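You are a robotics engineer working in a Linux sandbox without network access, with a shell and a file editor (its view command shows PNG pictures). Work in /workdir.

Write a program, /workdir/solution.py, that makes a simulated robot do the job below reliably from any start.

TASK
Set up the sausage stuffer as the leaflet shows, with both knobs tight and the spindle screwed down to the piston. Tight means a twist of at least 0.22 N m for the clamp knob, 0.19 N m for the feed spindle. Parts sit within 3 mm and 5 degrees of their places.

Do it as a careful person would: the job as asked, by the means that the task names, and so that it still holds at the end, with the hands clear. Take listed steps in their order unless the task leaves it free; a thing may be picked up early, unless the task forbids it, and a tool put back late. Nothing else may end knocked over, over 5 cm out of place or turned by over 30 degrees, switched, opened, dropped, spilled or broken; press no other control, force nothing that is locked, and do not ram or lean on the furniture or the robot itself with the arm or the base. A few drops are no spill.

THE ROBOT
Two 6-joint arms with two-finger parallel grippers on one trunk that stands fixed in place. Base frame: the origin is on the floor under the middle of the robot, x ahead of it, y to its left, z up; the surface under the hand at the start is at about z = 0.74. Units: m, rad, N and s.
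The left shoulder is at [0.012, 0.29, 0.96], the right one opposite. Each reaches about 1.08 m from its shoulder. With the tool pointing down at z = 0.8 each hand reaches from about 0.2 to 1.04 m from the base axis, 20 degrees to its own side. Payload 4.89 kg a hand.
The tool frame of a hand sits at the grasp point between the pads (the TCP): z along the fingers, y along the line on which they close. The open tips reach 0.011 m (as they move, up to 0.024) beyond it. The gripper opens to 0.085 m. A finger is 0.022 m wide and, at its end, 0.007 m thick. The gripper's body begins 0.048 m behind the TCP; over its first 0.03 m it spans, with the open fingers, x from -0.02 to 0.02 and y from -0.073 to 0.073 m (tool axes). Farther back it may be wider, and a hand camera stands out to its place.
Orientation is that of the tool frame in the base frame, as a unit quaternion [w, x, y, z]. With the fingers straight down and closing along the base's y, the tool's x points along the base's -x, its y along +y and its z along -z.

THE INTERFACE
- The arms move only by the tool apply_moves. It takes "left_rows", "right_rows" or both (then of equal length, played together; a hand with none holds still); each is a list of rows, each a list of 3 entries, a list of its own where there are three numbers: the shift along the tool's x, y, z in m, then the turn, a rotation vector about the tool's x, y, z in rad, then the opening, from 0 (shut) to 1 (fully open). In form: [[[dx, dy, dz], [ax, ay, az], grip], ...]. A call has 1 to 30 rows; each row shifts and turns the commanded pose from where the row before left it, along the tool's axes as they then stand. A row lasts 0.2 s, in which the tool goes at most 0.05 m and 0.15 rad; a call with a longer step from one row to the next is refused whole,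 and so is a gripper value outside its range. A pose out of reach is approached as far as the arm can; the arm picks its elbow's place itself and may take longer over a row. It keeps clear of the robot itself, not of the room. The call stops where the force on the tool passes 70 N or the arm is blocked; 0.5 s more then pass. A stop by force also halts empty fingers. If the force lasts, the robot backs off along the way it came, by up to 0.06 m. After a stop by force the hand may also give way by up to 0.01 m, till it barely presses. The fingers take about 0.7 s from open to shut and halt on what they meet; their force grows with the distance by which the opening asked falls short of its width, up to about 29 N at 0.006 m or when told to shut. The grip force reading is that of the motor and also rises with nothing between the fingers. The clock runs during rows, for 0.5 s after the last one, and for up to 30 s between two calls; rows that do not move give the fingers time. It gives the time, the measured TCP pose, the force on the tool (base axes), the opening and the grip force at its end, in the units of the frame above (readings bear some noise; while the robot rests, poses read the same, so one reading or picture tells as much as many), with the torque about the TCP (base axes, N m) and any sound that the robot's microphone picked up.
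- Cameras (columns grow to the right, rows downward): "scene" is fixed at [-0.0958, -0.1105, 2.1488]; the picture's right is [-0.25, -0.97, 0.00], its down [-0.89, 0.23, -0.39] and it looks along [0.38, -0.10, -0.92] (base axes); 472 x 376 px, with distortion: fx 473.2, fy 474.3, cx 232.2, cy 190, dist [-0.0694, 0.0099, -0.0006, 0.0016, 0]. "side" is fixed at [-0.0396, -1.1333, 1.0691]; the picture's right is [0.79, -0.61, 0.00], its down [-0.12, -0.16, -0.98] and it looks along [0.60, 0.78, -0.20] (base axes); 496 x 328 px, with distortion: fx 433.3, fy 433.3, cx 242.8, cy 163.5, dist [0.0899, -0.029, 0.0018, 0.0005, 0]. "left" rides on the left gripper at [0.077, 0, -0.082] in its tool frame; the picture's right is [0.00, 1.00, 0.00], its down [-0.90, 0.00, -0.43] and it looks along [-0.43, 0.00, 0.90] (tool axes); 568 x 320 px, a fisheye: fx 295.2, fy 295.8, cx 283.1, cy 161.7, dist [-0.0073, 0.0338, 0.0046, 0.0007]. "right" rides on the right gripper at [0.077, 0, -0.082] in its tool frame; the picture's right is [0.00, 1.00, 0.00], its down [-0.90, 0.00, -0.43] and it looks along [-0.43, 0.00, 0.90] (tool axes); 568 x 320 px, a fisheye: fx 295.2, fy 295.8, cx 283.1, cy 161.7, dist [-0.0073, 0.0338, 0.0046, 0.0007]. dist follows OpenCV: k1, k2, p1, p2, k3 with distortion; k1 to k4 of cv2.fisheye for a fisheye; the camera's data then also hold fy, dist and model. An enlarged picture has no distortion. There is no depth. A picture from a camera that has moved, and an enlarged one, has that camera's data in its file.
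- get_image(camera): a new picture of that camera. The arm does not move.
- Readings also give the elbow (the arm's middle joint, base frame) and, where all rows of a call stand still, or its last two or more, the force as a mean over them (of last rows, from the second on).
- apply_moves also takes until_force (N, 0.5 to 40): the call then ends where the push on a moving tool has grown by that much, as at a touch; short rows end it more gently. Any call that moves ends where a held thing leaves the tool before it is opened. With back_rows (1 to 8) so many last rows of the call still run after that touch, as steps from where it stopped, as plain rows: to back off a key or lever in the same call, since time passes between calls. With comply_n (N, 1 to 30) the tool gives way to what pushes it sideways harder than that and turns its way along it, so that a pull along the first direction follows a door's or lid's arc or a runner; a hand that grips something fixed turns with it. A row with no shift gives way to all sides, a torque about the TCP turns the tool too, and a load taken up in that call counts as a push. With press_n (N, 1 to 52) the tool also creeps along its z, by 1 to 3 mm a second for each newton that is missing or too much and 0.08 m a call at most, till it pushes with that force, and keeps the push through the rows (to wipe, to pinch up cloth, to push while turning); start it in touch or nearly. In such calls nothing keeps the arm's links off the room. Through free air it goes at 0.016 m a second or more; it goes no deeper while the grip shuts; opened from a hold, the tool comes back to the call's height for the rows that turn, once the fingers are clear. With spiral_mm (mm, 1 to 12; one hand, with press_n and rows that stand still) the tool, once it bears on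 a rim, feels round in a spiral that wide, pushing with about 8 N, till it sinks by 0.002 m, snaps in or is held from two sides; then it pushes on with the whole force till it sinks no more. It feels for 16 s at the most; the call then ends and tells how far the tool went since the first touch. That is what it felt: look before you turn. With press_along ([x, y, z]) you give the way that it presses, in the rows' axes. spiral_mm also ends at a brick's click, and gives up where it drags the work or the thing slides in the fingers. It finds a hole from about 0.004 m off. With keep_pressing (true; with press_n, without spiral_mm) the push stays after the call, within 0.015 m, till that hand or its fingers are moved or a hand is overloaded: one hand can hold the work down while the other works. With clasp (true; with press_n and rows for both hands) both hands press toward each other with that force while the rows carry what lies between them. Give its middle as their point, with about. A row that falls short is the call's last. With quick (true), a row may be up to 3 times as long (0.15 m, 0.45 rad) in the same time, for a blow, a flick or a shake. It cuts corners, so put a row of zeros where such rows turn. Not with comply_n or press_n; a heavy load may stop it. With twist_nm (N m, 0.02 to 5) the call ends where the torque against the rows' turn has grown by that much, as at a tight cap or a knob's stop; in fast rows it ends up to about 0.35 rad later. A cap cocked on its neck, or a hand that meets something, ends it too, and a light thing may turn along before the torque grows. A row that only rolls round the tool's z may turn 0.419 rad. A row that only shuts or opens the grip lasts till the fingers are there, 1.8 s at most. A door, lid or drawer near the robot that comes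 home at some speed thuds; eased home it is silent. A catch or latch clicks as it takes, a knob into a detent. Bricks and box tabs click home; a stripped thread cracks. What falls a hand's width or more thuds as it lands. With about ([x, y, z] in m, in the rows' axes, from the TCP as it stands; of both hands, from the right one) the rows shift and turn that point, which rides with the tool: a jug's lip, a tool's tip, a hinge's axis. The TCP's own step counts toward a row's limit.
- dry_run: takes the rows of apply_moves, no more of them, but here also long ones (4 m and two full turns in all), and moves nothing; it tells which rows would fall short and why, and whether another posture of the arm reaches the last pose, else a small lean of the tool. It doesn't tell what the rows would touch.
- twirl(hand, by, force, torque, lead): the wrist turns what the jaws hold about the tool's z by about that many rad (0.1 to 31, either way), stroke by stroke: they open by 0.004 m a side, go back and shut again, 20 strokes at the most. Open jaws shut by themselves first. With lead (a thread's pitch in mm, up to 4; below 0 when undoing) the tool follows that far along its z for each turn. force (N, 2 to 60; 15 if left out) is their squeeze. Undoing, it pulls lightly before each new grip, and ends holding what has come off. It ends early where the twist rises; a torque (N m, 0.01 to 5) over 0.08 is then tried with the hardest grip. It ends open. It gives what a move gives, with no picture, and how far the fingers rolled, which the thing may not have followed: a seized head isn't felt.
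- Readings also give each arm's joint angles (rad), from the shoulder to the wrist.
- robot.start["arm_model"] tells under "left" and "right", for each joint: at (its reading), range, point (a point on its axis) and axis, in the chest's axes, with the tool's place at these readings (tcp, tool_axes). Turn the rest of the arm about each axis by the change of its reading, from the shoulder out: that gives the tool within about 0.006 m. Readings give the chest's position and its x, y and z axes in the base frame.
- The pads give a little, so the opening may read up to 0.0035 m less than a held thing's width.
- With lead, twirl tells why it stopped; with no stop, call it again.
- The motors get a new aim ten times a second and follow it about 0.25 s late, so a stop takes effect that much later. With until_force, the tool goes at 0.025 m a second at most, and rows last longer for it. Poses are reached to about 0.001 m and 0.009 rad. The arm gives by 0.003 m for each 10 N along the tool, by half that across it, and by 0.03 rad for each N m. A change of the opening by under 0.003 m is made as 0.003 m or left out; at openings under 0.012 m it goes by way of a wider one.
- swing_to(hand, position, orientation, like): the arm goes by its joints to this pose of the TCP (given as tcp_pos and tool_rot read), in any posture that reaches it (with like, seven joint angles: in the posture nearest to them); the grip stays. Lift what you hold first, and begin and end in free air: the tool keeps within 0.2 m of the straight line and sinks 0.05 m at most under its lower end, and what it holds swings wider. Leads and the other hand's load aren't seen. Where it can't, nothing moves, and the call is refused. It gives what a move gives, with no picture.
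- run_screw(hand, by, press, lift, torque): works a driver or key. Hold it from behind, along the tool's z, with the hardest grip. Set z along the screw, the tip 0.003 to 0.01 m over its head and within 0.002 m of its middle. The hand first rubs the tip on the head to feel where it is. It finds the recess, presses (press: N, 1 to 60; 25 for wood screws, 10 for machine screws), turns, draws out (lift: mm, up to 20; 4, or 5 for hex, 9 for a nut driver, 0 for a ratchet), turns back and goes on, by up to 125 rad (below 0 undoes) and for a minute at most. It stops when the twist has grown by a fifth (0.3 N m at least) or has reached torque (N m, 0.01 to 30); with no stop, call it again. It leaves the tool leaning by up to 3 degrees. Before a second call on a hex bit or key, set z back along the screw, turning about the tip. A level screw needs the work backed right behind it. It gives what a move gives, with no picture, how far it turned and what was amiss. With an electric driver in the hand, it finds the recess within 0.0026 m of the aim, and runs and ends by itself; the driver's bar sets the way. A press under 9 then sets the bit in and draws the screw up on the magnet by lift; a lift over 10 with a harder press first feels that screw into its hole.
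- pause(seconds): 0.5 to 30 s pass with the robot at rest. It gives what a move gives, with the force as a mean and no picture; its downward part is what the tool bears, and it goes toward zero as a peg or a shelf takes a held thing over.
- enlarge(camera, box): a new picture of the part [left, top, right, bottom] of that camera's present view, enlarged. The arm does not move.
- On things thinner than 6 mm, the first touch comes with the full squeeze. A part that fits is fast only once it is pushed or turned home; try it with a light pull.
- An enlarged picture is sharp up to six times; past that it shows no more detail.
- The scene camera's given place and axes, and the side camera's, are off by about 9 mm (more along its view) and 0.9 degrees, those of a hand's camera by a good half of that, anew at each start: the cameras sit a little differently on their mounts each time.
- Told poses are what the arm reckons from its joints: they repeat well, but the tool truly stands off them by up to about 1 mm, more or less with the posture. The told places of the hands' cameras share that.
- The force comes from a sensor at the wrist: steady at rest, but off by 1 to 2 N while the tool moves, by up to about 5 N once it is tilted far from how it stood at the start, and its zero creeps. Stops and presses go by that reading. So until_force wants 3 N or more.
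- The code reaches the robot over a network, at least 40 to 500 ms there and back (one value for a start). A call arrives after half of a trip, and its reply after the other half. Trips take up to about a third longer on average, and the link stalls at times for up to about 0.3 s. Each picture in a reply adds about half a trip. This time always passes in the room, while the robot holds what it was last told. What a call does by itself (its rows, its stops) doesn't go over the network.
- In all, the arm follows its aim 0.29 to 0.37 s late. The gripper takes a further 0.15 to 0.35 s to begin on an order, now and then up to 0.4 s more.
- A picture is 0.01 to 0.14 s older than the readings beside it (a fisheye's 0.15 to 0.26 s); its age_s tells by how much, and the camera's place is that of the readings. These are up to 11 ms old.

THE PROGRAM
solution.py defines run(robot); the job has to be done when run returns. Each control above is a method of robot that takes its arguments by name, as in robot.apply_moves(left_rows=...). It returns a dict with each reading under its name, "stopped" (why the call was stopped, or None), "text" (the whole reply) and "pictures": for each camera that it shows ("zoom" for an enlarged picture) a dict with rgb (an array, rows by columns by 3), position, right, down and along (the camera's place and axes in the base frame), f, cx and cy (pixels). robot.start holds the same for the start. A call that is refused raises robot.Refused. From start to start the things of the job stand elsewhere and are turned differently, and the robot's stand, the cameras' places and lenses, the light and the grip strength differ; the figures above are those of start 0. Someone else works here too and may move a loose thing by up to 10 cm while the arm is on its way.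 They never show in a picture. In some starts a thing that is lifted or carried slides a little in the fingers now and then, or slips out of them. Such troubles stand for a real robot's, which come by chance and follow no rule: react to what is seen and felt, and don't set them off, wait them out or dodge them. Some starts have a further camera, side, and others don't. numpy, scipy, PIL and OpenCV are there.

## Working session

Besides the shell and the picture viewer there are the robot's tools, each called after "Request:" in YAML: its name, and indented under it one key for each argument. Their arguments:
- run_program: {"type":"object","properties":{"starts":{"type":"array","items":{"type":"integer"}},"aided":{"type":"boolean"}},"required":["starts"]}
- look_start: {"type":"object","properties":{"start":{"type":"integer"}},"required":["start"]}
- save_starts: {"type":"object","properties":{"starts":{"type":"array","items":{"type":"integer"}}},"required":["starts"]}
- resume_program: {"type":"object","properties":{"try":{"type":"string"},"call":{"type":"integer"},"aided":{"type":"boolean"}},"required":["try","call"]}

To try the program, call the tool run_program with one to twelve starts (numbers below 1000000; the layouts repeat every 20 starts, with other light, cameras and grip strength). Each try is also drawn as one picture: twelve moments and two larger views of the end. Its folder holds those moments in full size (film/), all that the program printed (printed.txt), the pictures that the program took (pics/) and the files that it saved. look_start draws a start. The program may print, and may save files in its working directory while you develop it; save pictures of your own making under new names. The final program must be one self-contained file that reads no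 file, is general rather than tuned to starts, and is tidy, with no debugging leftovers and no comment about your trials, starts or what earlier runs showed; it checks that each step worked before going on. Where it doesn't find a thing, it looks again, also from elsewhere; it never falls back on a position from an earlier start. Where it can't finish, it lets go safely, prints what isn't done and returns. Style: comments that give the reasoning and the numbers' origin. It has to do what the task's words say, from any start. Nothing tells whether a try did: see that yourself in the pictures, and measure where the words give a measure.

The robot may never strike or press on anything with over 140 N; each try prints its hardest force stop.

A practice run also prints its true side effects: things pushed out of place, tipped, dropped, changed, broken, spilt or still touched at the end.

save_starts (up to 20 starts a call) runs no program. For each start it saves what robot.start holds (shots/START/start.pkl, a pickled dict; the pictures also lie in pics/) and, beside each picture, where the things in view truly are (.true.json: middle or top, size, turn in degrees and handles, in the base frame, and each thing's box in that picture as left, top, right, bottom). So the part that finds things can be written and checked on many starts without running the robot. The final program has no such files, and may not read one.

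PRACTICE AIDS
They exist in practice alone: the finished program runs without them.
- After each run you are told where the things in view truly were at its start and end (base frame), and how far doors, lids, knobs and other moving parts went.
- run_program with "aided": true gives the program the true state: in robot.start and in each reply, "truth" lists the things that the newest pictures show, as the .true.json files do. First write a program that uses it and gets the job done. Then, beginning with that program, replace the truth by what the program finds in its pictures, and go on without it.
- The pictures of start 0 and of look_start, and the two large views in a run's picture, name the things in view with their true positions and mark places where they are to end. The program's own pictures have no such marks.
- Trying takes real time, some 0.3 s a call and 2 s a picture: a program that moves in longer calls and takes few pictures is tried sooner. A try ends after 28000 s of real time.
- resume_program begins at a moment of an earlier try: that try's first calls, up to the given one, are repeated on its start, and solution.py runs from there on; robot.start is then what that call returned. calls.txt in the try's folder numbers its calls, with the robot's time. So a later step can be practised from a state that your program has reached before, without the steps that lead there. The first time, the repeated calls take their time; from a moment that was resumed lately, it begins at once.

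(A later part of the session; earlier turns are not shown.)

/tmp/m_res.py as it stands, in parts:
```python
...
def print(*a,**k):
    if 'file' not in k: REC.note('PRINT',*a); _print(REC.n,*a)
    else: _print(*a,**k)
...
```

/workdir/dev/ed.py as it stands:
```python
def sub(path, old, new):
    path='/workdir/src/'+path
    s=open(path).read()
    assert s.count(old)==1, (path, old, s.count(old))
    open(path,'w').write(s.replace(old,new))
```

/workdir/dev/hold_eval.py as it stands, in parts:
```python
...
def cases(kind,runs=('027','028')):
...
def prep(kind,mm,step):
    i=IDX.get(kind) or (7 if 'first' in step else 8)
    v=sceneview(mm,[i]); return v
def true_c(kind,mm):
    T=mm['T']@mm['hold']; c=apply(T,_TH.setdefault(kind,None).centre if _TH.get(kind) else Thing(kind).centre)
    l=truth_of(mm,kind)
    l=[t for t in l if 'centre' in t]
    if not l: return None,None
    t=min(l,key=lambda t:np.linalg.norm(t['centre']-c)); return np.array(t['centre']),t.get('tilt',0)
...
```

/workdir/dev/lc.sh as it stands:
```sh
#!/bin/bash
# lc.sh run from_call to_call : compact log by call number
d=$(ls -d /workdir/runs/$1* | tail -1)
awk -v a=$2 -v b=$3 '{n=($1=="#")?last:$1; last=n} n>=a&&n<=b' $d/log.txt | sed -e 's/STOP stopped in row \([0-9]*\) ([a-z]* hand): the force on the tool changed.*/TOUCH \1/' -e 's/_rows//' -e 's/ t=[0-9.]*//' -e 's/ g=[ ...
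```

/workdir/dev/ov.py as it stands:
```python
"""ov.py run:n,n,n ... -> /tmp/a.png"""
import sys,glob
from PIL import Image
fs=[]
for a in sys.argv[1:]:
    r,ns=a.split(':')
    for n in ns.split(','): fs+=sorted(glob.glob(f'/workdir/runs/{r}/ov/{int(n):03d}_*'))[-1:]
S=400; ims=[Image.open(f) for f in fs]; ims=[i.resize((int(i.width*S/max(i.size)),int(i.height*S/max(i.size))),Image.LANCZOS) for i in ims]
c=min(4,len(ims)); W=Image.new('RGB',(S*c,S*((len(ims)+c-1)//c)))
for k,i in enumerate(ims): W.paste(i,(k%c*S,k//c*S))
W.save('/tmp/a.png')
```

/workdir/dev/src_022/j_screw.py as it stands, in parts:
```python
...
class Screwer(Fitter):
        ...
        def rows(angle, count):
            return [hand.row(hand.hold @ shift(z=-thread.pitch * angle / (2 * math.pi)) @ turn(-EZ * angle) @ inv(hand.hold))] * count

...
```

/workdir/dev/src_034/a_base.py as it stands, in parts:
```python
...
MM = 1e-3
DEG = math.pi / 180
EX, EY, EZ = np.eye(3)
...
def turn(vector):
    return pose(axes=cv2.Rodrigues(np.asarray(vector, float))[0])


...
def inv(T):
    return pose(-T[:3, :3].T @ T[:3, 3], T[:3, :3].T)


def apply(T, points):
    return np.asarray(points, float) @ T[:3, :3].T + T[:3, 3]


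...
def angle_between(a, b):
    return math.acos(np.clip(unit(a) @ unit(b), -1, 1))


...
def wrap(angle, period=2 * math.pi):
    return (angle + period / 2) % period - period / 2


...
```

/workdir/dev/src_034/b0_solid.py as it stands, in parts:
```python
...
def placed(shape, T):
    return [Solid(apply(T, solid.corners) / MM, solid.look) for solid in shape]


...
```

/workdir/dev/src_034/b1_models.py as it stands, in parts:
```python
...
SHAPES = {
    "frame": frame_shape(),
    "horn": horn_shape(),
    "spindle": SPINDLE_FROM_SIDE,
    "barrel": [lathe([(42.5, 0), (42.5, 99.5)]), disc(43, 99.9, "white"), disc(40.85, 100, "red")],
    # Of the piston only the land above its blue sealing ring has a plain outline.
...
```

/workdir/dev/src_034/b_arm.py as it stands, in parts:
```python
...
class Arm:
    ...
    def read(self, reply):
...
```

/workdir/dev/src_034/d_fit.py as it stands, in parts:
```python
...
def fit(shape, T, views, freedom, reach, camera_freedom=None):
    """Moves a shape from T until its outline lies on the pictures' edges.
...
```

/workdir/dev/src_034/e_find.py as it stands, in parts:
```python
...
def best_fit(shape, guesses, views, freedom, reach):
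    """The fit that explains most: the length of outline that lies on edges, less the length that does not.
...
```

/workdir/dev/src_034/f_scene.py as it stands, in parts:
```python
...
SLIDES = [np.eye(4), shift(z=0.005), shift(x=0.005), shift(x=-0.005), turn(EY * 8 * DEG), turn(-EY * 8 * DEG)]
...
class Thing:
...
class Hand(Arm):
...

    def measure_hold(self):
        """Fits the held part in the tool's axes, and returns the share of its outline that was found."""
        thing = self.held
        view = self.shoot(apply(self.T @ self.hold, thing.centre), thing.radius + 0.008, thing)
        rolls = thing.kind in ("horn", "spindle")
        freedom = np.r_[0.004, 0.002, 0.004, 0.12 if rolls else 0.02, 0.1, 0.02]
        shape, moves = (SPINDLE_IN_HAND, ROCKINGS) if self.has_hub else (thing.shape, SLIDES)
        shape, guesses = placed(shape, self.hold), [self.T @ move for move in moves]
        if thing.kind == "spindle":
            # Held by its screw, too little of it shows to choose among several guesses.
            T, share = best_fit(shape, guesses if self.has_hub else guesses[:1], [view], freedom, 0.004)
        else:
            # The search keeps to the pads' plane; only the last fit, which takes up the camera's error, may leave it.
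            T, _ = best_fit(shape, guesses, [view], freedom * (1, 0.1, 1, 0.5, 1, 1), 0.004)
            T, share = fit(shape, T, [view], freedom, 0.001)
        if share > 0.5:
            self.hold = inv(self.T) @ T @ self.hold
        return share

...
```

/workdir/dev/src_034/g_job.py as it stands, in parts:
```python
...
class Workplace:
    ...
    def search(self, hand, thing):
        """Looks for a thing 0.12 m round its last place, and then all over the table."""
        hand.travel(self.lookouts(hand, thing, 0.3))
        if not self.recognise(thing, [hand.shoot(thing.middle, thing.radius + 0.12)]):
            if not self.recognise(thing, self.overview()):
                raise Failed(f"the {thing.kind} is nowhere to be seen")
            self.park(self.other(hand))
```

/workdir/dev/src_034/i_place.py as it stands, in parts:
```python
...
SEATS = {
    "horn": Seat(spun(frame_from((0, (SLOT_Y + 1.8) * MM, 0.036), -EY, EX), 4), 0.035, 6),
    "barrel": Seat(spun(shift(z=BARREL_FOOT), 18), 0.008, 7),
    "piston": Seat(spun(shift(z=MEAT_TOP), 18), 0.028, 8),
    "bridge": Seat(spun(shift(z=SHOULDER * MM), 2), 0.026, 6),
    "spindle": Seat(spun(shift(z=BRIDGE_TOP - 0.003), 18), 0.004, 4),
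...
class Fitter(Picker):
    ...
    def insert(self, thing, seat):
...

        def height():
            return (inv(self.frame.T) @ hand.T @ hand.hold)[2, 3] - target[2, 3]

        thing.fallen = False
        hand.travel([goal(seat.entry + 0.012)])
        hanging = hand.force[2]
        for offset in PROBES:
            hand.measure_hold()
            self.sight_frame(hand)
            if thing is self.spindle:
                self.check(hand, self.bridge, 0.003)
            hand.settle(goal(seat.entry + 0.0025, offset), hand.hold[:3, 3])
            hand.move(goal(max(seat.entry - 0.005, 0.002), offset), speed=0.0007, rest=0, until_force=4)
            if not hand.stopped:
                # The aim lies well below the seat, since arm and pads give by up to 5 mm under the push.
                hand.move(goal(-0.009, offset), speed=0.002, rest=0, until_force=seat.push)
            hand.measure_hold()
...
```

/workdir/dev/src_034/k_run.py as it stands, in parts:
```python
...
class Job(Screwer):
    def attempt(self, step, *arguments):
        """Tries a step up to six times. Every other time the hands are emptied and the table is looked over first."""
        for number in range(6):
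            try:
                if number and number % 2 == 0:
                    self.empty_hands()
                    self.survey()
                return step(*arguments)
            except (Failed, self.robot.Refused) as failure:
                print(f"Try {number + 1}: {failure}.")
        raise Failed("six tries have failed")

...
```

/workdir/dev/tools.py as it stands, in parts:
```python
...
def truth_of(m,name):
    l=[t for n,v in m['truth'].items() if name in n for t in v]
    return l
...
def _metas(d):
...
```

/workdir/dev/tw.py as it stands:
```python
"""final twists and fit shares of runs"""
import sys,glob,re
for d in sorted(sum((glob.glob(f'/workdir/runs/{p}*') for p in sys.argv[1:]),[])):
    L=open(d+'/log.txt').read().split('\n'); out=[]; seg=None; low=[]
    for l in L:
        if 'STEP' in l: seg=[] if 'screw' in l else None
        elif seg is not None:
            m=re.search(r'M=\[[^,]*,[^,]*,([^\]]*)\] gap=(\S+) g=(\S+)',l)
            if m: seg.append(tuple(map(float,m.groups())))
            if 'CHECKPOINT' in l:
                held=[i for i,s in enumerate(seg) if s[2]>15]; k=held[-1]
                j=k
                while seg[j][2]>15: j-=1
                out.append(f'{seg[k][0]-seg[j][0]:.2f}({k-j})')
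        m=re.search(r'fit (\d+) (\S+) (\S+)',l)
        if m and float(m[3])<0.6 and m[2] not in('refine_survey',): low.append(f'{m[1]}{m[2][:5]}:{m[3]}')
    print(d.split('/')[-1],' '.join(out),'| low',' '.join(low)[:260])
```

View /tmp/a.png

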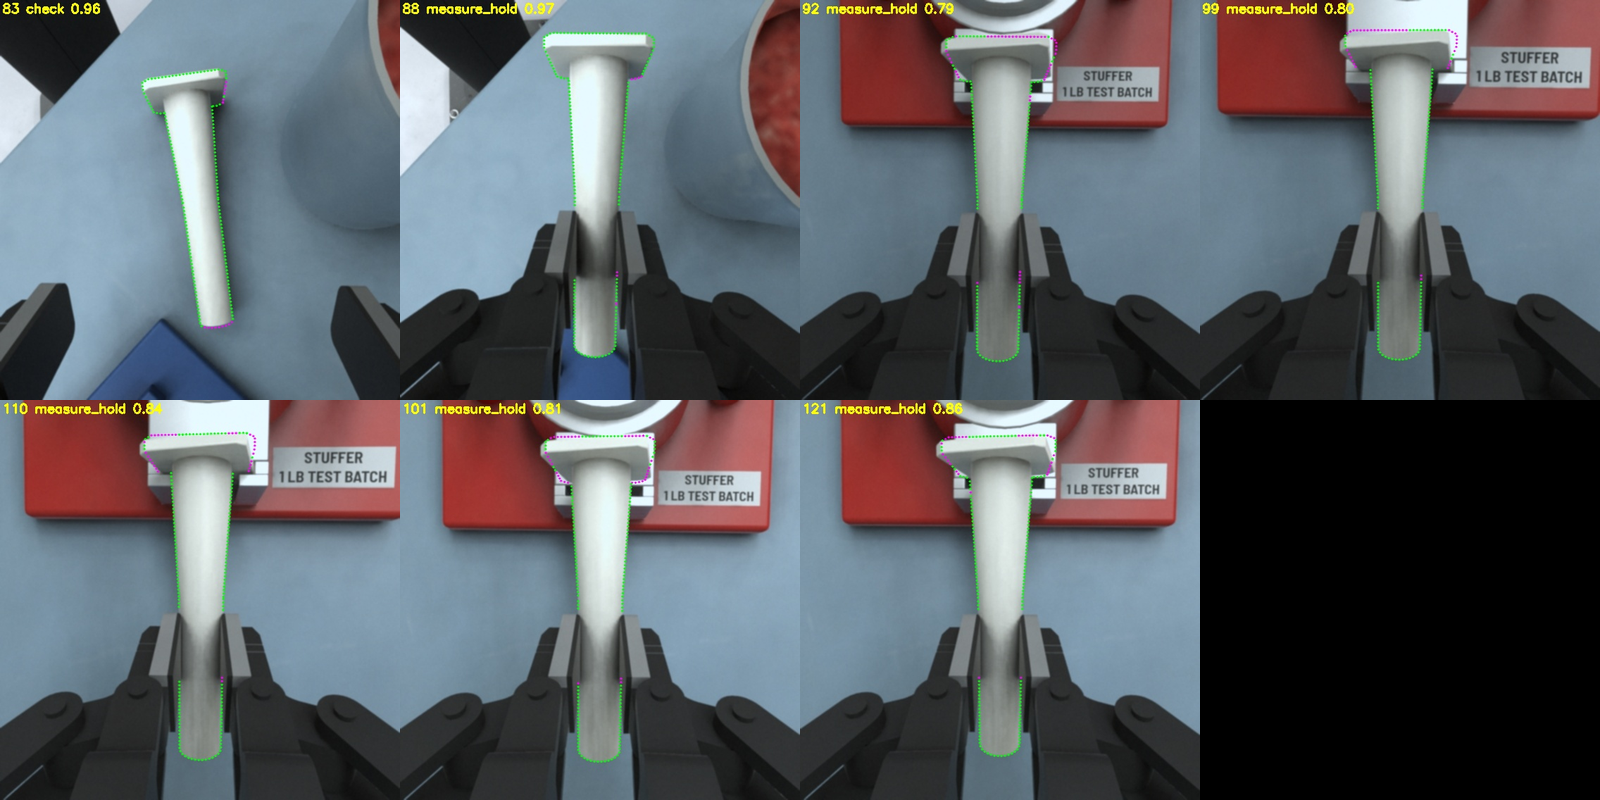

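```bash
cd /workdir && cat > /tmp/h.py <<'E'
exec(open('/workdir/dev/hold_eval.py').read().split("if __name__")[0])
th=Thing('horn'); N=0; rows=[]
for run,n,mm,step,sh in cases('horn',sys.argv[1:]):
    if run=='034_start61' and n>125 and n<200: continue
    v=prep('horn',mm,step); hold=mm['hold']; sp=placed(SHAPES['horn'],hold); tc,tilt=true_c('horn',mm)
    fr=np.r_[0.004,0.002,0.004,0.12,0.1,0.02]; o=[]
    rolls=[hold@turn(EZ*a*DEG)@inv(hold) for a in (12,-12,24,-24)]
    for gs in (SLIDES,SLIDES+rolls):
        T,_=best_fit(sp,[mm['T']@g for g in gs],[v],fr*(1,.1,1,.5,1,1),0.004); T,s=fit(sp,T,[v],fr,0.001)
        P=T@hold; o.append((s,wrap(math.atan2(P[2,1],P[2,0]),np.pi/2)/DEG,np.linalg.norm(apply(P,th.centre)-tc)/MM))
    N+=1
    if abs(o[0][1]-o[1][1])>1 or run=='034_start61': print(run,n,'tilt',tilt,np.round(o,2).tolist(),flush=True)
print(N)
E
export OMP_NUM_THREADS=1; python3 /tmp/h.py 034 > /tmp/o1 2>&1 & python3 /tmp/h.py 030 > /tmp/o2 2>&1; wait; cat /tmp/o1 /tmp/o2
```

```text
034_start61 58 tilt 1 [[0.91, -0.12, 0.82], [0.91, -0.12, 0.82]]
034_start61 88 tilt 5 [[0.97, 0.46, 0.67], [0.97, 0.46, 0.67]]
034_start61 92 tilt 10 [[0.79, -0.19, 1.69], [0.86, -11.63, 1.2]]
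034_start61 99 tilt 10 [[0.8, 0.0, 1.25], [0.93, -11.05, 1.47]]
034_start61 101 tilt 10 [[0.81, -1.24, 1.27], [0.88, -11.14, 1.05]]
034_start61 110 tilt 11 [[0.84, -1.36, 1.37], [0.96, -10.88, 1.5]]
034_start61 112 tilt 11 [[0.83, 0.37, 1.19], [0.92, -11.53, 1.66]]
034_start61 119 tilt 14 [[0.79, -1.26, 1.43], [0.94, -13.44, 1.77]]
034_start61 121 tilt 14 [[0.86, -1.81, 1.74], [0.92, -13.08, 1.76]]
034_start61 215 tilt 5 [[0.89, -0.2, 0.83], [0.89, -0.2, 0.83]]
034_start61 218 tilt 0 [[0.9, 0.35, 1.39], [0.9, 0.35, 1.39]]
034_start61 227 tilt 2 [[0.85, 0.1, 1.91], [0.85, 0.1, 1.91]]
034_start70 64 tilt 9 [[0.75, 4.83, 1.42], [0.79, 8.65, 0.65]]
47
36
```

```bash
cd /workdir && cat > /tmp/e4.py <<'E'
exec(open('/workdir/dev/ed.py').read())
sub('f_scene.py','''        shape, guesses = placed(shape, self.hold),''','''        if thing.kind == "horn":
            moves = moves + [self.hold @ turn(EZ * roll * DEG) @ inv(self.hold) for roll in (12, -12, 24, -24)]
        shape, guesses = placed(shape, self.hold),''')
sub('k_run.py','''up to six times. Every other time the hands are emptied and the table is looked over first."""
        for number in range(6):''','''up to ten times. Every other time the hands are emptied and the table is looked over first."""
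        for number in range(10):''')
sub('k_run.py','six tries have failed','ten tries have failed')
E
python3 /tmp/e4.py && ./b.sh dev/m_all.py
```

```text
1993 solution.py
```

Request:
run_program:
  starts: [72,73,74,75,76,77,78,79,80,81,82,83]
  aided: true

```text
start 72: the program ran to its end; ended at 1042 s after 442 calls; force stops 0; side effects: none; picture: runs/035_start72/film.png
truly, at the start (base frame, m): stuffer frame middle [0.708, 0.141, 0.834], turned -91.0 degrees; stuffing horn middle [0.724, -0.228, 0.753], turned 21.0 degrees; filled barrel middle [0.727, 0.334, 0.79], turned 153.0 degrees; piston middle [0.602, 0.478, 0.756], turned -145.0 degrees; bridge middle [0.464, 0.262, 0.747], turned 80.0 degrees; clamp knob middle [0.502, -0.226, 0.75], turned 38.0 degrees; clamp knob middle [0.644, -0.025, 0.75], turned 3.0 degrees; feed spindle middle [0.453, 0.051, 0.752], turned -68.0 degrees; drying board middle [0.55, -0.12, 0.759], turned -90.0 degrees; leaflet middle [0.9, -0.224, 0.873], turned -83.0 degrees
truly, at the end (base frame, m): stuffer frame middle [0.708, 0.141, 0.834], turned -91.0 degrees; stuffing horn middle [0.587, 0.142, 0.774], turned -91.0 degrees; filled barrel middle [0.713, 0.141, 0.842], turned 102.0 degrees; piston middle [0.713, 0.141, 0.88], turned 165.0 degrees; bridge middle [0.714, 0.141, 0.909], turned -91.0 degrees; clamp knob middle [0.712, 0.071, 0.926], turned -175.0 degrees; clamp knob middle [0.714, 0.211, 0.926], turned 137.0 degrees; feed spindle middle [0.714, 0.141, 0.951], turned 2.0 degrees

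start 73: the program ran to its end; ended at 1070 s after 477 calls; force stops 0; side effects: none; picture: runs/035_start73/film.png
truly, at the start (base frame, m): stuffer frame middle [0.783, -0.002, 0.834], turned 178.0 degrees; stuffing horn middle [0.525, -0.09, 0.753], turned -173.0 degrees; filled barrel middle [0.686, 0.16, 0.79], turned 10.0 degrees; piston middle [0.859, 0.195, 0.756], turned -109.0 degrees; bridge middle [0.556, 0.109, 0.747], turned 73.0 degrees; clamp knob middle [0.618, -0.112, 0.75], turned 47.0 degrees; clamp knob middle [0.589, -0.415, 0.75], turned 150.0 degrees; feed spindle middle [0.753, -0.269, 0.752], turned -2.0 degrees; leaflet middle [0.924, -0.397, 0.873], turned -90.0 degrees; drying board middle [0.613, -0.292, 0.759], turned -75.0 degrees
truly, at the end (base frame, m): stuffer frame middle [0.76, 0.01, 0.834], turned -179.0 degrees; stuffing horn middle [0.758, 0.131, 0.774], turned -179.0 degrees; filled barrel middle [0.76, 0.005, 0.842], turned 91.0 degrees; piston middle [0.76, 0.004, 0.88], turned -128.0 degrees; bridge middle [0.76, 0.004, 0.909], turned -179.0 degrees; clamp knob middle [0.69, 0.004, 0.926], turned -173.0 degrees; clamp knob middle [0.83, 0.006, 0.926], turned -64.0 degrees; feed spindle middle [0.76, 0.004, 0.951], turned -10.0 degrees
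186 Try 1: the bridge slipped out of the left hand.

start 74: the program ran to its end; ended at 926 s after 435 calls; force stops 0; side effects: none; picture: runs/035_start74/film.png
truly, at the start (base frame, m): stuffer frame middle [0.67, -0.022, 0.834], turned 26.0 degrees; stuffing horn middle [0.571, -0.243, 0.758], turned -27.0 degrees; filled barrel middle [0.894, 0.223, 0.79], turned -152.0 degrees; piston middle [0.639, 0.408, 0.756], turned 130.0 degrees; bridge middle [0.719, 0.191, 0.747], turned 0.0 degrees; clamp knob middle [0.537, -0.376, 0.75], turned -101.0 degrees; clamp knob middle [0.656, -0.362, 0.75], turned -93.0 degrees; feed spindle middle [0.74, -0.336, 0.752], turned 88.0 degrees; drying board middle [0.639, -0.209, 0.759], turned -91.0 degrees; leaflet middle [1.006, -0.39, 0.873], turned -86.0 degrees
truly, at the end (base frame, m): stuffer frame middle [0.67, -0.022, 0.834], turned 26.0 degrees; stuffing horn middle [0.722, -0.131, 0.774], turned 26.0 degrees; filled barrel middle [0.668, -0.017, 0.842], turned -166.0 degrees; piston middle [0.668, -0.017, 0.88], turned 118.0 degrees; bridge middle [0.667, -0.017, 0.909], turned 26.0 degrees; clamp knob middle [0.605, -0.047, 0.926], turned 35.0 degrees; clamp knob middle [0.731, 0.013, 0.926], turned 55.0 degrees; feed spindle middle [0.667, -0.017, 0.951], turned -26.0 degrees
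113 Try 1: the piston was moved.

start 75: the program ran to its end; ended at 1011 s after 459 calls; force stops 0; side effects: none; picture: runs/035_start75/film.png
truly, at the start (base frame, m): stuffer frame middle [0.684, 0.009, 0.834], turned 106.0 degrees; stuffing horn middle [0.585, -0.336, 0.753], turned -92.0 degrees; filled barrel middle [0.524, 0.253, 0.79], turned -105.0 degrees; piston middle [0.685, 0.389, 0.756], turned -68.0 degrees; bridge middle [0.689, 0.251, 0.747], turned 27.0 degrees; clamp knob middle [0.793, -0.201, 0.75], turned -94.0 degrees; clamp knob middle [0.555, -0.272, 0.75], turned -14.0 degrees; feed spindle middle [0.766, -0.312, 0.752], turned -96.0 degrees; drying board middle [0.65, -0.17, 0.759], turned -90.0 degrees; leaflet middle [0.989, -0.313, 0.873], turned -76.0 degrees
truly, at the end (base frame, m): stuffer frame middle [0.684, 0.009, 0.834], turned 106.0 degrees; stuffing horn middle [0.8, 0.043, 0.774], turned 106.0 degrees; filled barrel middle [0.68, 0.007, 0.842], turned -117.0 degrees; piston middle [0.68, 0.007, 0.88], turned -101.0 degrees; bridge middle [0.68, 0.008, 0.909], turned -74.0 degrees; clamp knob middle [0.699, -0.06, 0.926], turned 47.0 degrees; clamp knob middle [0.66, 0.074, 0.926], turned 135.0 degrees; feed spindle middle [0.68, 0.008, 0.951], turned -21.0 degrees
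137 Try 1: the piston is not seen in its place.

start 76: the program ran to its end; ended at 1126 s after 490 calls; force stops 0; side effects: none; picture: runs/035_start76/film.png
truly, at the start (base frame, m): stuffer frame middle [0.641, 0.017, 0.834], turned 41.0 degrees; stuffing horn middle [0.626, -0.386, 0.753], turned 89.0 degrees; filled barrel middle [0.835, -0.008, 0.79], turned 100.0 degrees; piston middle [0.819, 0.237, 0.756], turned 5.0 degrees; bridge middle [0.67, 0.339, 0.747], turned 90.0 degrees; clamp knob middle [0.886, -0.222, 0.75], turned 79.0 degrees; clamp knob middle [0.767, -0.384, 0.75], turned -116.0 degrees; feed spindle middle [0.634, -0.301, 0.755], turned 23.0 degrees; drying board middle [0.7, -0.22, 0.759], turned -90.0 degrees; leaflet middle [1.074, -0.34, 0.873], turned -84.0 degrees
truly, at the end (base frame, m): stuffer frame middle [0.641, 0.017, 0.834], turned 41.0 degrees; stuffing horn middle [0.72, -0.075, 0.774], turned 41.0 degrees; filled barrel middle [0.638, 0.021, 0.842], turned 99.0 degrees; piston middle [0.638, 0.021, 0.88], turned -14.0 degrees; bridge middle [0.638, 0.021, 0.909], turned 41.0 degrees; clamp knob middle [0.691, 0.067, 0.926], turned -135.0 degrees; clamp knob middle [0.585, -0.025, 0.926], turned 44.0 degrees; feed spindle middle [0.638, 0.021, 0.951], turned -11.0 degrees
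80 Try 1: the barrel was moved.
92 Try 2: the barrel slipped out of the left hand.
371 Try 1: the spindle slipped out of the right hand.

start 77: the program ran to its end; ended at 1003 s after 425 calls; force stops 0; side effects: none; picture: runs/035_start77/film.png
truly, at the start (base frame, m): stuffer frame middle [0.644, -0.012, 0.834], turned 176.0 degrees; stuffing horn middle [0.458, -0.282, 0.766], turned 88.0 degrees; filled barrel middle [0.479, 0.199, 0.79], turned -96.0 degrees; piston middle [0.627, 0.273, 0.756], turned -76.0 degrees; bridge middle [0.432, -0.078, 0.747], turned 66.0 degrees; clamp knob middle [0.549, -0.387, 0.75], turned 21.0 degrees; clamp knob middle [0.667, -0.379, 0.75], turned 114.0 degrees; feed spindle middle [0.649, -0.236, 0.756], turned -134.0 degrees; drying board middle [0.533, -0.265, 0.759], turned -81.0 degrees; leaflet middle [0.926, -0.291, 0.873], turned -95.0 degrees
truly, at the end (base frame, m): stuffer frame middle [0.644, -0.012, 0.834], turned 176.0 degrees; stuffing horn middle [0.651, 0.109, 0.774], turned 176.0 degrees; filled barrel middle [0.643, -0.017, 0.842], turned -100.0 degrees; piston middle [0.644, -0.017, 0.88], turned -100.0 degrees; bridge middle [0.644, -0.017, 0.909], turned -4.0 degrees; clamp knob middle [0.713, -0.022, 0.926], turned -177.0 degrees; clamp knob middle [0.573, -0.013, 0.926], turned -88.0 degrees; feed spindle middle [0.644, -0.017, 0.951], turned -16.0 degrees

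start 78: the program ran to its end; ended at 994 s after 454 calls; force stops 0; side effects: none; picture: runs/035_start78/film.png
truly, at the start (base frame, m): stuffer frame middle [0.574, 0.022, 0.834], turned 176.0 degrees; stuffing horn middle [0.373, 0.052, 0.753], turned -146.0 degrees; filled barrel middle [0.562, 0.249, 0.79], turned 96.0 degrees; piston middle [0.484, 0.497, 0.756], turned -87.0 degrees; bridge middle [0.397, 0.23, 0.747], turned -44.0 degrees; clamp knob middle [0.33, -0.283, 0.75], turned -9.0 degrees; clamp knob middle [0.384, -0.055, 0.75], turned 134.0 degrees; feed spindle middle [0.579, -0.176, 0.755], turned -76.0 degrees; drying board middle [0.427, -0.193, 0.759], turned -91.0 degrees; leaflet middle [0.9, -0.198, 0.873], turned -86.0 degrees
truly, at the end (base frame, m): stuffer frame middle [0.574, 0.022, 0.834], turned 176.0 degrees; stuffing horn middle [0.583, 0.142, 0.774], turned 176.0 degrees; filled barrel middle [0.574, 0.017, 0.842], turned 74.0 degrees; piston middle [0.574, 0.017, 0.88], turned -130.0 degrees; bridge middle [0.574, 0.017, 0.909], turned -4.0 degrees; clamp knob middle [0.504, 0.021, 0.926], turned 139.0 degrees; clamp knob middle [0.644, 0.012, 0.926], turned -90.0 degrees; feed spindle middle [0.574, 0.017, 0.951], turned -13.0 degrees
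127 Try 1: the piston was moved.

start 79: the program ran to its end; ended at 944 s after 433 calls; force stops 0; side effects: none; picture: runs/035_start79/film.png
truly, at the start (base frame, m): stuffer frame middle [0.462, 0.011, 0.834], turned -165.0 degrees; stuffing horn middle [0.699, -0.052, 0.753], turned -141.0 degrees; filled barrel middle [0.675, 0.137, 0.79], turned 89.0 degrees; piston middle [0.761, 0.326, 0.756], turned -90.0 degrees; bridge middle [0.475, 0.454, 0.747], turned 111.0 degrees; clamp knob middle [0.57, -0.272, 0.75], turned 6.0 degrees; clamp knob middle [0.718, -0.199, 0.75], turned 12.0 degrees; feed spindle middle [0.526, -0.373, 0.752], turned 94.0 degrees; drying board middle [0.55, -0.17, 0.759], turned -90.0 degrees
truly, at the end (base frame, m): stuffer frame middle [0.462, 0.011, 0.834], turned -165.0 degrees; stuffing horn middle [0.431, 0.128, 0.774], turned -165.0 degrees; filled barrel middle [0.464, 0.006, 0.842], turned 64.0 degrees; piston middle [0.464, 0.006, 0.88], turned -114.0 degrees; bridge middle [0.464, 0.006, 0.909], turned 15.0 degrees; clamp knob middle [0.396, -0.012, 0.926], turned 156.0 degrees; clamp knob middle [0.531, 0.024, 0.926], turned 180.0 degrees; feed spindle middle [0.464, 0.006, 0.951], turned -14.0 degrees

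start 80: the program ran to its end; ended at 931 s after 439 calls; force stops 0; side effects: none; picture: runs/035_start80/film.png
truly, at the start (base frame, m): stuffer frame middle [0.484, -0.242, 0.834], turned 177.0 degrees; stuffing horn middle [0.328, -0.534, 0.753], turned -136.0 degrees; filled barrel middle [0.449, -0.044, 0.79], turned -145.0 degrees; piston middle [0.674, -0.024, 0.756], turned 47.0 degrees; bridge middle [0.417, 0.116, 0.747], turned 37.0 degrees; clamp knob middle [0.48, -0.534, 0.75], turned 2.0 degrees; clamp knob middle [0.317, -0.238, 0.75], turned -114.0 degrees; feed spindle middle [0.35, -0.424, 0.766], turned -168.0 degrees; leaflet middle [0.74, -0.589, 0.873], turned -92.0 degrees; drying board middle [0.436, -0.427, 0.759], turned -97.0 degrees
truly, at the end (base frame, m): stuffer frame middle [0.484, -0.242, 0.834], turned 177.0 degrees; stuffing horn middle [0.492, -0.122, 0.774], turned 177.0 degrees; filled barrel middle [0.484, -0.247, 0.842], turned -169.0 degrees; piston middle [0.484, -0.247, 0.88], turned 24.0 degrees; bridge middle [0.484, -0.248, 0.909], turned -3.0 degrees; clamp knob middle [0.554, -0.251, 0.926], turned 160.0 degrees; clamp knob middle [0.414, -0.243, 0.926], turned 23.0 degrees; feed spindle middle [0.484, -0.248, 0.951], turned -35.0 degrees

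start 81: the program ran to its end; ended at 919 s after 417 calls; force stops 0; side effects: none; picture: runs/035_start81/film.png
truly, at the start (base frame, m): stuffer frame middle [0.608, 0.093, 0.834], turned 167.0 degrees; stuffing horn middle [0.409, -0.116, 0.757], turned 38.0 degrees; filled barrel middle [0.407, 0.009, 0.79], turned -92.0 degrees; piston middle [0.543, 0.388, 0.756], turned -89.0 degrees; bridge middle [0.393, 0.251, 0.747], turned -112.0 degrees; clamp knob middle [0.666, -0.345, 0.75], turned 65.0 degrees; clamp knob middle [0.636, -0.069, 0.75], turned 67.0 degrees; feed spindle middle [0.388, -0.388, 0.752], turned 63.0 degrees; leaflet middle [0.877, -0.233, 0.873], turned -85.0 degrees; drying board middle [0.5, -0.17, 0.759], turned -90.0 degrees
truly, at the end (base frame, m): stuffer frame middle [0.608, 0.093, 0.834], turned 167.0 degrees; stuffing horn middle [0.636, 0.211, 0.774], turned 167.0 degrees; filled barrel middle [0.606, 0.088, 0.842], turned -85.0 degrees; piston middle [0.607, 0.089, 0.88], turned -123.0 degrees; bridge middle [0.607, 0.089, 0.909], turned 167.0 degrees; clamp knob middle [0.675, 0.072, 0.926], turned -143.0 degrees; clamp knob middle [0.539, 0.104, 0.926], turned -116.0 degrees; feed spindle middle [0.607, 0.089, 0.951], turned 0.0 degrees

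start 82: the program ran to its end; ended at 1014 s after 466 calls; force stops 0; side effects: none; picture: runs/035_start82/film.png
truly, at the start (base frame, m): stuffer frame middle [0.611, 0.13, 0.834], turned -8.0 degrees; stuffing horn middle [0.448, -0.008, 0.753], turned -86.0 degrees; filled barrel middle [0.791, 0.251, 0.79], turned -71.0 degrees; piston middle [0.724, 0.482, 0.756], turned 35.0 degrees; bridge middle [0.583, 0.359, 0.747], turned 115.0 degrees; clamp knob middle [0.615, -0.02, 0.75], turned 70.0 degrees; clamp knob middle [0.643, -0.249, 0.75], turned -114.0 degrees; feed spindle middle [0.71, -0.095, 0.755], turned 24.0 degrees; drying board middle [0.6, -0.12, 0.759], turned -90.0 degrees
truly, at the end (base frame, m): stuffer frame middle [0.611, 0.13, 0.834], turned -8.0 degrees; stuffing horn middle [0.594, 0.01, 0.774], turned -8.0 degrees; filled barrel middle [0.611, 0.134, 0.842], turned -78.0 degrees; piston middle [0.612, 0.134, 0.88], turned 6.0 degrees; bridge middle [0.612, 0.135, 0.909], turned 172.0 degrees; clamp knob middle [0.681, 0.125, 0.926], turned -138.0 degrees; clamp knob middle [0.543, 0.144, 0.926], turned 66.0 degrees; feed spindle middle [0.612, 0.135, 0.951], turned 2.0 degrees
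161 Try 1: the fingers missed the bridge.

start 83: the program ran to its end; ended at 1032 s after 474 calls; force stops 0; side effects: none; picture: runs/035_start83/film.png
truly, at the start (base frame, m): stuffer frame middle [0.619, 0.063, 0.834], turned -91.0 degrees; stuffing horn middle [0.595, -0.279, 0.762], turned -115.0 degrees; filled barrel middle [0.454, -0.06, 0.79], turned 44.0 degrees; piston middle [0.456, 0.079, 0.756], turned 144.0 degrees; bridge middle [0.75, 0.007, 0.747], turned -93.0 degrees; clamp knob middle [0.412, -0.305, 0.75], turned 9.0 degrees; clamp knob middle [0.757, -0.252, 0.75], turned 68.0 degrees; feed spindle middle [0.61, -0.09, 0.752], turned -121.0 degrees; drying board middle [0.598, -0.269, 0.759], turned -97.0 degrees; leaflet middle [0.997, -0.321, 0.873], turned -89.0 degrees
truly, at the end (base frame, m): stuffer frame middle [0.62, 0.064, 0.834], turned -91.0 degrees; stuffing horn middle [0.499, 0.067, 0.774], turned -91.0 degrees; filled barrel middle [0.624, 0.063, 0.842], turned 53.0 degrees; piston middle [0.625, 0.063, 0.88], turned 115.0 degrees; bridge middle [0.625, 0.063, 0.909], turned -91.0 degrees; clamp knob middle [0.623, -0.007, 0.926], turned -176.0 degrees; clamp knob middle [0.626, 0.133, 0.926], turned -131.0 degrees; feed spindle middle [0.625, 0.063, 0.951], turned -2.0 degrees
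155 Try 1: the piston was moved.
```

```bash
cd /workdir && python3 dev/tw.py 035 2>&1 | cut -c1-45; W=150 dev/lc.sh 035_start75 119 160 | cut -c1-150 | head -52; W=150 dev/lc.sh 035_start82 155 166 | cut -c1-150; python3 dev/ov.py 035_start75:127,129,133,137
```

```text
035_start72 0.39(10) 0.37(10) 0.25(5) | low 1
035_start73 0.37(10) 0.48(10) 0.27(7) | low 1
035_start74 0.35(10) 0.36(5) 0.29(8) | low 11
035_start75 0.48(9) 0.36(7) 0.28(6) | low 125
035_start76 0.52(11) 0.48(11) 0.27(9) | low 7
035_start77 0.42(11) 0.35(11) 0.28(6) | low 3
035_start78 0.48(9) 0.39(11) 0.29(7) | low 12
035_start79 0.42(10) 0.35(11) 0.26(7) | low 1
035_start80 0.38(10) 0.35(9) 0.27(8) | low 13
035_start81 0.38(7) 0.42(8) 0.25(6) | low 125
035_start82 0.51(9) 0.36(10) 0.27(6) | low 13
035_start83 0.40(10) 0.46(9) 0.29(6) | low 73
119 mv left=3 p=[0.679,0.0074,0.9367] F=[0.13,0.53,-1.0] M=[-0.1,-0.02,0.0] gap=0.0256 q6=-0.171  
120 mv left=8 p=[0.6789,0.0073,0.9366] F=[0.03,0.43,-1.2] M=[-0.08,-0.04,0.02] gap=0.0256 q6=-0.171  
121 mv left=12 p=[0.6791,0.0073,0.9371] F=[-0.12,0.65,-1.24] M=[-0.05,-0.05,0.02] gap=0.0256 q6=-0.171  
122 mv left=8 p=[0.679,0.0072,0.937] F=[0.19,0.8,-1.0] M=[-0.14,-0.02,0.02] gap=0.0256 q6=-0.176  
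123 mv left=14 until_force=4 p=[0.6793,0.0072,0.9296] F=[0.1,0.6,-1.2] M=[-0.09,-0.01,0.02] gap=0.0256 q6=-0.176  
124 mv left=20 until_force=8 p=[0.6794,0.0074,0.9061] F=[0.2,0.6,0.6] M=[-0.08,0.07,0.02] gap=0.0256 q6=-0.178 TOUCH 18
   # fit 125 measure_hold 0.49 d [-5.07, 0.05, 2.86, -0.19, 8.54, 0.01]
   # fit 125 measure_hold 0.54 d [-0.67, 0.07, -0.25, 0.09, 0.81, 0.03]
126 mv left=3 p=[0.6793,0.0075,0.9062] F=[-0.02,0.75,0.11] M=[-0.12,-0.03,0.0] gap=0.0376 q6=-0.178  
127 mv left=6 p=[0.679,0.0077,0.9516] F=[0.2,0.5,-0.7] M=[-0.08,0.02,-0.01] gap=0.0379 q6=-0.178  
   # fit 128 sight_frame 0.9 d [0.21, -0.24, 0.16, -0.01, 0.01, -0.03]
   # fit 129 check 0.58 d [0.36, 0.07, 0.83, -0.01, -0.02, 0.0]
131 mv left=7 p=[0.6805,0.0067,1.0078] F=[0.07,0.66,-0.2] M=[-0.09,0.04,0.02] gap=0.0852 q6=-0.175  
   # fit 132 sight_frame 0.87 d [0.11, 0.16, 0.19, 0.0, 0.0, -0.02]
   # fit 133 check 0.59 d [-0.46, -0.08, 0.72, 0.0, -0.02, 0.0]
   # fit 133 check 0.59 d [0.17, 0.05, -0.13, -0.01, -0.04, 0.0]
135 mv left=17 p=[0.6805,0.0068,1.0078] F=[-0.04,0.84,-0.11] M=[-0.11,-0.04,0.0] gap=0.0852 q6=-1.751  
   # fit 136 sight_frame 0.91 d [-0.04, -0.12, -0.01, 0.01, -0.0, 0.01]
   # fit 137 check 0.7 d [-0.49, 1.72, 1.87, -0.0, -0.01, 0.0]
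   # fit 137 check 0.56 d [0.47, -1.69, -1.79, -0.01, -0.07, 0.0]
   # PRINT Try 1: the piston is not seen in its place.
139 mv left=17 p=[0.6804,0.0064,1.0385] F=[0.02,0.6,-0.39] M=[-0.11,0.01,-0.02] gap=0.0852 q6=-0.175  
   # fit 140 check 0.7 d [0.03, -0.3, -0.47, -0.0, -0.03, 0.0]
142 mv left=8 p=[0.6911,-0.0001,0.9534] F=[-0.5,0.74,-0.19] M=[-0.06,-0.06,0.02] gap=0.0852 q6=-0.168  
   # fit 143 check 0.7 d [-0.8, 0.44, -0.21, -0.01, -0.03, -0.0]
   # fit 143 check 0.58 d [0.54, -0.32, 0.8, 0.0, -0.05, 0.0]
144 mv left=5 p=[0.6899,0.0006,0.944] F=[-0.34,0.85,-0.33] M=[-0.13,-0.06,0.01] gap=0.0464 q6=-0.169  
145 mv left=13 until_force=6 p=[0.6843,0.0045,0.9042] F=[-0.5,1.0,-0.2] M=[-0.15,-0.07,0.02] gap=0.0464 q6=-0.171  
146 mv left=3 p=[0.6842,0.0039,0.9059] F=[-1.34,0.77,2.43] M=[-0.08,-0.15,-0.01] gap=0.0256 q6=-0.169  
147 mv left=9 p=[0.6841,0.0041,0.9553] F=[-0.54,0.72,-1.63] M=[-0.1,-0.05,-0.01] gap=0.0256 q6=-0.171  
   # fit 148 measure_hold 0.99 d [6.18, -0.07, -0.09, 0.31, -9.21, 0.0]
   # fit 148 measure_hold 0.98 d [0.1, -0.09, 0.08, -0.1, -0.19, 0.01]
150 mv left=5 p=[0.6844,0.004,0.9462] F=[-0.28,1.08,-1.42] M=[-0.17,-0.06,0.02] gap=0.0256 q6=-0.171  
   # fit 151 measure_hold 0.98 d [-0.0, -0.0, 0.02, 0.0, 0.02, -0.05]
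   # fit 151 measure_hold 0.98 d [-0.0, -0.01, 0.0, -0.02, -0.0, -0.04]
   # fit 152 sight_frame 0.91 d [-0.18, -0.01, -0.05, -0.01, -0.01, 0.02]
153 mv left=3 p=[0.6842,0.0042,0.937] F=[-0.53,1.03,-1.2] M=[-0.16,-0.07,0.01] gap=0.0256 q6=-0.159  
154 mv left=14 until_force=4 p=[0.6845,0.0042,0.9295] F=[-0.5,1.0,-1.3] M=[-0.15,-0.07,0.01] gap=0.0256 q6=-0.159  
155 mv left=20 until_force=8 p=[0.6846,0.0039,0.9059] F=[-1.0,1.3,1.3] M=[-0.24,-0.08,0.0] gap=0.0256 q6=-0.162 TOUCH 18
   # fit 156 measure_hold 0.63 d [-3.94, 0.07, 1.29, -0.21, 4.74, 0.11]
   # fit 156 measure_hold 0.64 d [-0.05, 0.19, -0.01, 0.26, 0.09, 0.05]
157 mv left=3 p=[0.6845,0.0039,0.9059] F=[-0.49,1.1,-0.09] M=[-0.16,-0.06,0.03] gap=0.0376 q6=-0.161  
158 mv left=6 p=[0.6903,0.0008,0.9502] F=[-0.8,1.2,-0.7] M=[-0.18,-0.11,-0.01] gap=0.0379 q6=-0.161  
   # fit 159 sight_frame 0.92 d [0.34, 0.25, 0.1, -0.01, -0.02, 0.01]
   # fit 160 check 0.85 d [-0.88, 0.23, 1.13, -0.0, -0.05, -0.0]
155 mv left=13 p=[0.5836,0.3596,0.8152] F=[0.08,-0.12,0.32] M=[-0.01,-0.02,0.0] gap=0.0853 q6=-1.279  
   # fit 156 check 0.99 d [0.2, 0.22, -0.42, -0.0, -0.05, 0.01]
   # fit 156 check 0.99 d [-0.08, -0.08, -0.4, -0.03, -0.05, 0.01]
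157 mv left=5 p=[0.583,0.3589,0.8062] F=[0.05,-0.06,0.31] M=[-0.02,0.01,0.0] gap=0.054 q6=-1.281  
158 mv left=13 until_force=6 p=[0.583,0.3592,0.7656] F=[-0.1,0.0,0.6] M=[0.01,-0.01,0.0] gap=0.054 q6=-1.283  
159 mv left=3 p=[0.583,0.3592,0.7657] F=[-0.07,0.06,0.48] M=[-0.01,-0.02,0.01] gap=0.0 q6=-1.283  
160 mv left=3 p=[0.583,0.3592,0.7657] F=[-0.06,0.04,0.46] M=[0.01,0.01,0.01] gap=0.054 q6=-1.283  
161 mv left=6 p=[0.5826,0.3591,0.8061] F=[0.1,-0.2,-0.5] M=[0.03,0.0,-0.01] gap=0.054 q6=-1.283  
   # PRINT Try 1: the fingers missed the bridge.
163 mv left=13 p=[0.5822,0.3588,0.9077] F=[-0.15,-0.24,-0.15] M=[0.06,0.02,-0.01] gap=0.085 q6=-0.25  
   # fit 164 check 0.0 d [-0.01, 0.0, -0.14, 0.04, 0.11, 0.0]
166 mv left=9 p=[0.5834,0.3587,1.047] F=[-0.49,-0.17,-0.05] M=[0.05,-0.08,-0.01] gap=0.085 q6=-0.25  
```

View /tmp/a.png

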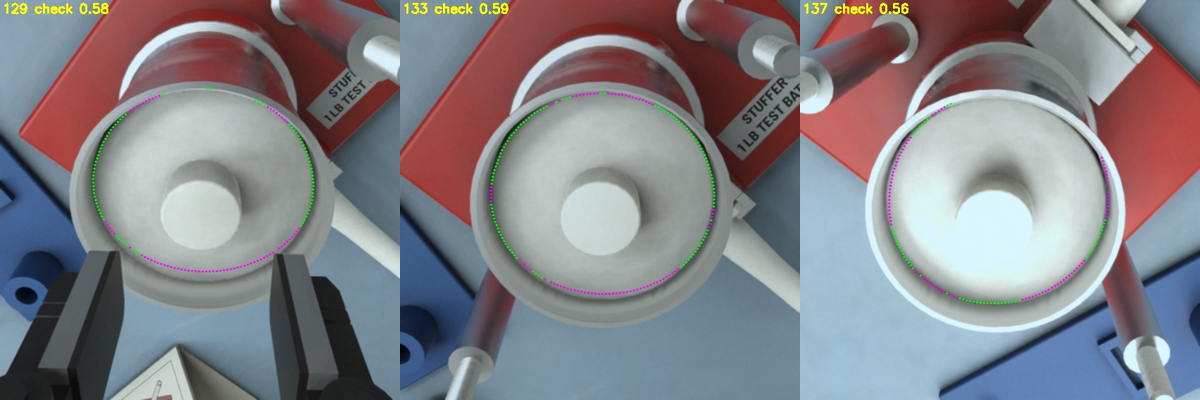

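```bash
cd /workdir && cat > /tmp/p.py <<'E'
exec(open('/workdir/dev/hold_eval.py').read().split("if __name__")[0])
kind=sys.argv[1]; th=Thing(kind); rows=[]
for run,n,mm,step,sh in cases(kind,sys.argv[2:]):
    hold=mm['hold']; P0=mm['T']@hold; rel=inv(mm['things'][0])@P0
    if not(np.hypot(*rel[:2,3])<0.01 and rel[2,3]<SEATS[kind].poses[0][2,3]+0.004): continue
    v=prep(kind,mm,step); sp=placed(SHAPES[kind],hold); tc,tilt=true_c(kind,mm)
    fr=np.r_[0.004,0.002,0.004,0.02,0.1,0.02]; o=[(0,angle_between(P0[:3,2],EZ)/DEG-tilt,(apply(P0,th.centre)-tc)[2]/MM)]
    for gs in (SLIDES,SLIDES[:1]):
        T,_=best_fit(sp,[mm['T']@g for g in gs],[v],fr*(1,.1,1,.5,1,1),0.004); T,s=fit(sp,T,[v],fr,0.001)
        P=T@hold; o.append((s,angle_between(P[:3,2],EZ)/DEG-tilt,(apply(P,th.centre)-tc)[2]/MM))
    rows.append(o)
    if max(o[1][1],o[2][1])>2.5 or abs(o[1][2])>2: print(run,n,np.round(o,2).tolist(),flush=True)
a=np.array(rows); print(kind,len(a),np.percentile(a[:,1,0],[0,25,50,75,100]).round(2),np.median(a,0).round(2).tolist())
E
export OMP_NUM_THREADS=1; python3 /tmp/p.py piston 030 034 035 > /tmp/o1 2>&1 & (python3 /tmp/p.py barrel 030 034 035;python3 /tmp/p.py bridge 030 034 035) > /tmp/o2 2>&1; wait; cat /tmp/o1 /tmp/o2
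```

```text
030_start43 164 [[0.0, 0.15, -0.23], [0.54, 1.04, -2.11], [0.54, 1.04, -2.11]]
034_start60 157 [[0.0, 0.07, 0.03], [0.49, 0.69, -2.01], [0.5, 1.12, -2.14]]
034_start62 168 [[0.0, 0.17, 1.41], [0.65, 0.6, -2.15], [0.64, 0.76, -2.19]]
035_start72 125 [[0.0, 0.18, -0.29], [0.54, 2.87, -2.01], [0.5, 1.51, -1.63]]
035_start75 125 [[0.0, 0.2, 0.04], [0.54, 9.55, -2.39], [0.46, 0.29, -1.61]]
035_start75 156 [[0.0, 0.07, -0.1], [0.64, 4.88, -1.42], [0.63, 1.85, -1.3]]
035_start78 147 [[0.0, 0.15, -0.46], [0.45, 0.23, -2.57], [0.45, 0.2, -2.53]]
035_start79 122 [[0.0, 0.15, -0.26], [0.43, 3.26, -0.23], [0.43, 0.83, -1.51]]
piston 37 [0.43 0.53 0.57 0.61 0.77] [[0.0, 0.15, -0.08], [0.57, 0.6, -1.86], [0.57, 0.56, -1.86]]
barrel 36 [0.64 0.73 0.75 0.77 0.85] [[0.0, 0.17, -0.25], [0.75, 0.16, -0.22], [0.75, 0.16, -0.21]]
bridge 35 [0.92 0.95 0.96 0.97 0.99] [[0.0, 0.18, -0.04], [0.96, 0.25, 0.01], [0.96, 0.25, 0.01]]
```

```bash
cd /workdir && cat > /tmp/e5.py <<'E'
exec(open('/workdir/dev/ed.py').read())
sub('f_scene.py','''    def measure_hold(self):
        """Fits the held part in the tool's axes, and returns the share of its outline that was found."""''','''    def measure_hold(self, least_share=0.5):
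        """Fits the held part in the tool's axes, and returns the share of its outline that was found."""''')
sub('f_scene.py','''        if share > 0.5:
            self.hold = inv''','''        if share > least_share:
            self.hold = inv''')
sub('i_place.py','''            hand.measure_hold()
            if hand.stopped and''','''            # The push may have moved it in the fingers. But its seat has edges like its own, so only a clear fit counts.
            hand.measure_hold(least_share=0.7)
            if hand.stopped and''')
E
python3 /tmp/e5.py; cat > dev/slips.py <<'E'
exec(open('/workdir/dev/tools.py').read())
import re,collections
out=collections.defaultdict(list)
for d in sorted(sum((glob.glob(f'/workdir/runs/{p}_*') for p in sys.argv[1:]),[])):
    L=open(d+'/log.txt').read().split('\n'); m=None
    for i,l in enumerate(L):
        g=re.search(r'the (\w+) slipped out',l)
        if not g or 'PRINT' not in l: continue
        mv=[x for x in L[:i] if ' mv ' in x]; n=int(mv[-1].split()[0]); p=np.array(eval(re.search(r'p=(\[.*?\])',mv[-1]).group(1)))
        m=m or _metas(d); later=[k for k in sorted(m) if k>n][:12]
        t=[t for t in truth_of(m[later[min(5,len(later)-1)]],g.group(1)) if 'centre' in t]
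        t=min(t,key=lambda t:np.linalg.norm((t['centre']-p)[:2])); fr=m[later[0]]['things'][0]
        out[g.group(1)].append(f"h{(p[2]-.74)*100:.0f}/d{np.linalg.norm((t['centre']-p)[:2])*100:.0f}/t{t.get('tilt',0)}/f{np.linalg.norm((t['centre']-fr[:3,3])[:2])*100:.0f}")
for k,v in out.items(): print(k,len(v),' '.join(v))
E
python3 dev/slips.py 024 025 026 027 028 030 034 035
```

```text
knob 2 h8/d5/t152/f12 h7/d12/t0/f44
barrel 4 h15/d1/t1/f25 h31/d14/t0/f28 h31/d20/t0/f22 h15/d2/t0/f20
bridge 9 h21/d17/t1/f0 h19/d0/t90/f14 h24/d19/t0/f0 h18/d4/t146/f10 h13/d4/t146/f10 h24/d2/t0/f33 h24/d8/t180/f34 h13/d3/t180/f34 h19/d23/t0/f0
spindle 6 h8/d25/t44/f31 h15/d38/t45/f22 h21/d28/t46/f30 h9/d4/t84/f26 h7/d22/t1/f0 h9/d15/t43/f29
piston 5 h24/d0/t0/f25 h21/d29/t0/f0 h9/d31/t0/f0 h9/d11/t0/f22 h26/d2/t0/f43
horn 1 h20/d4/t5/f29
```

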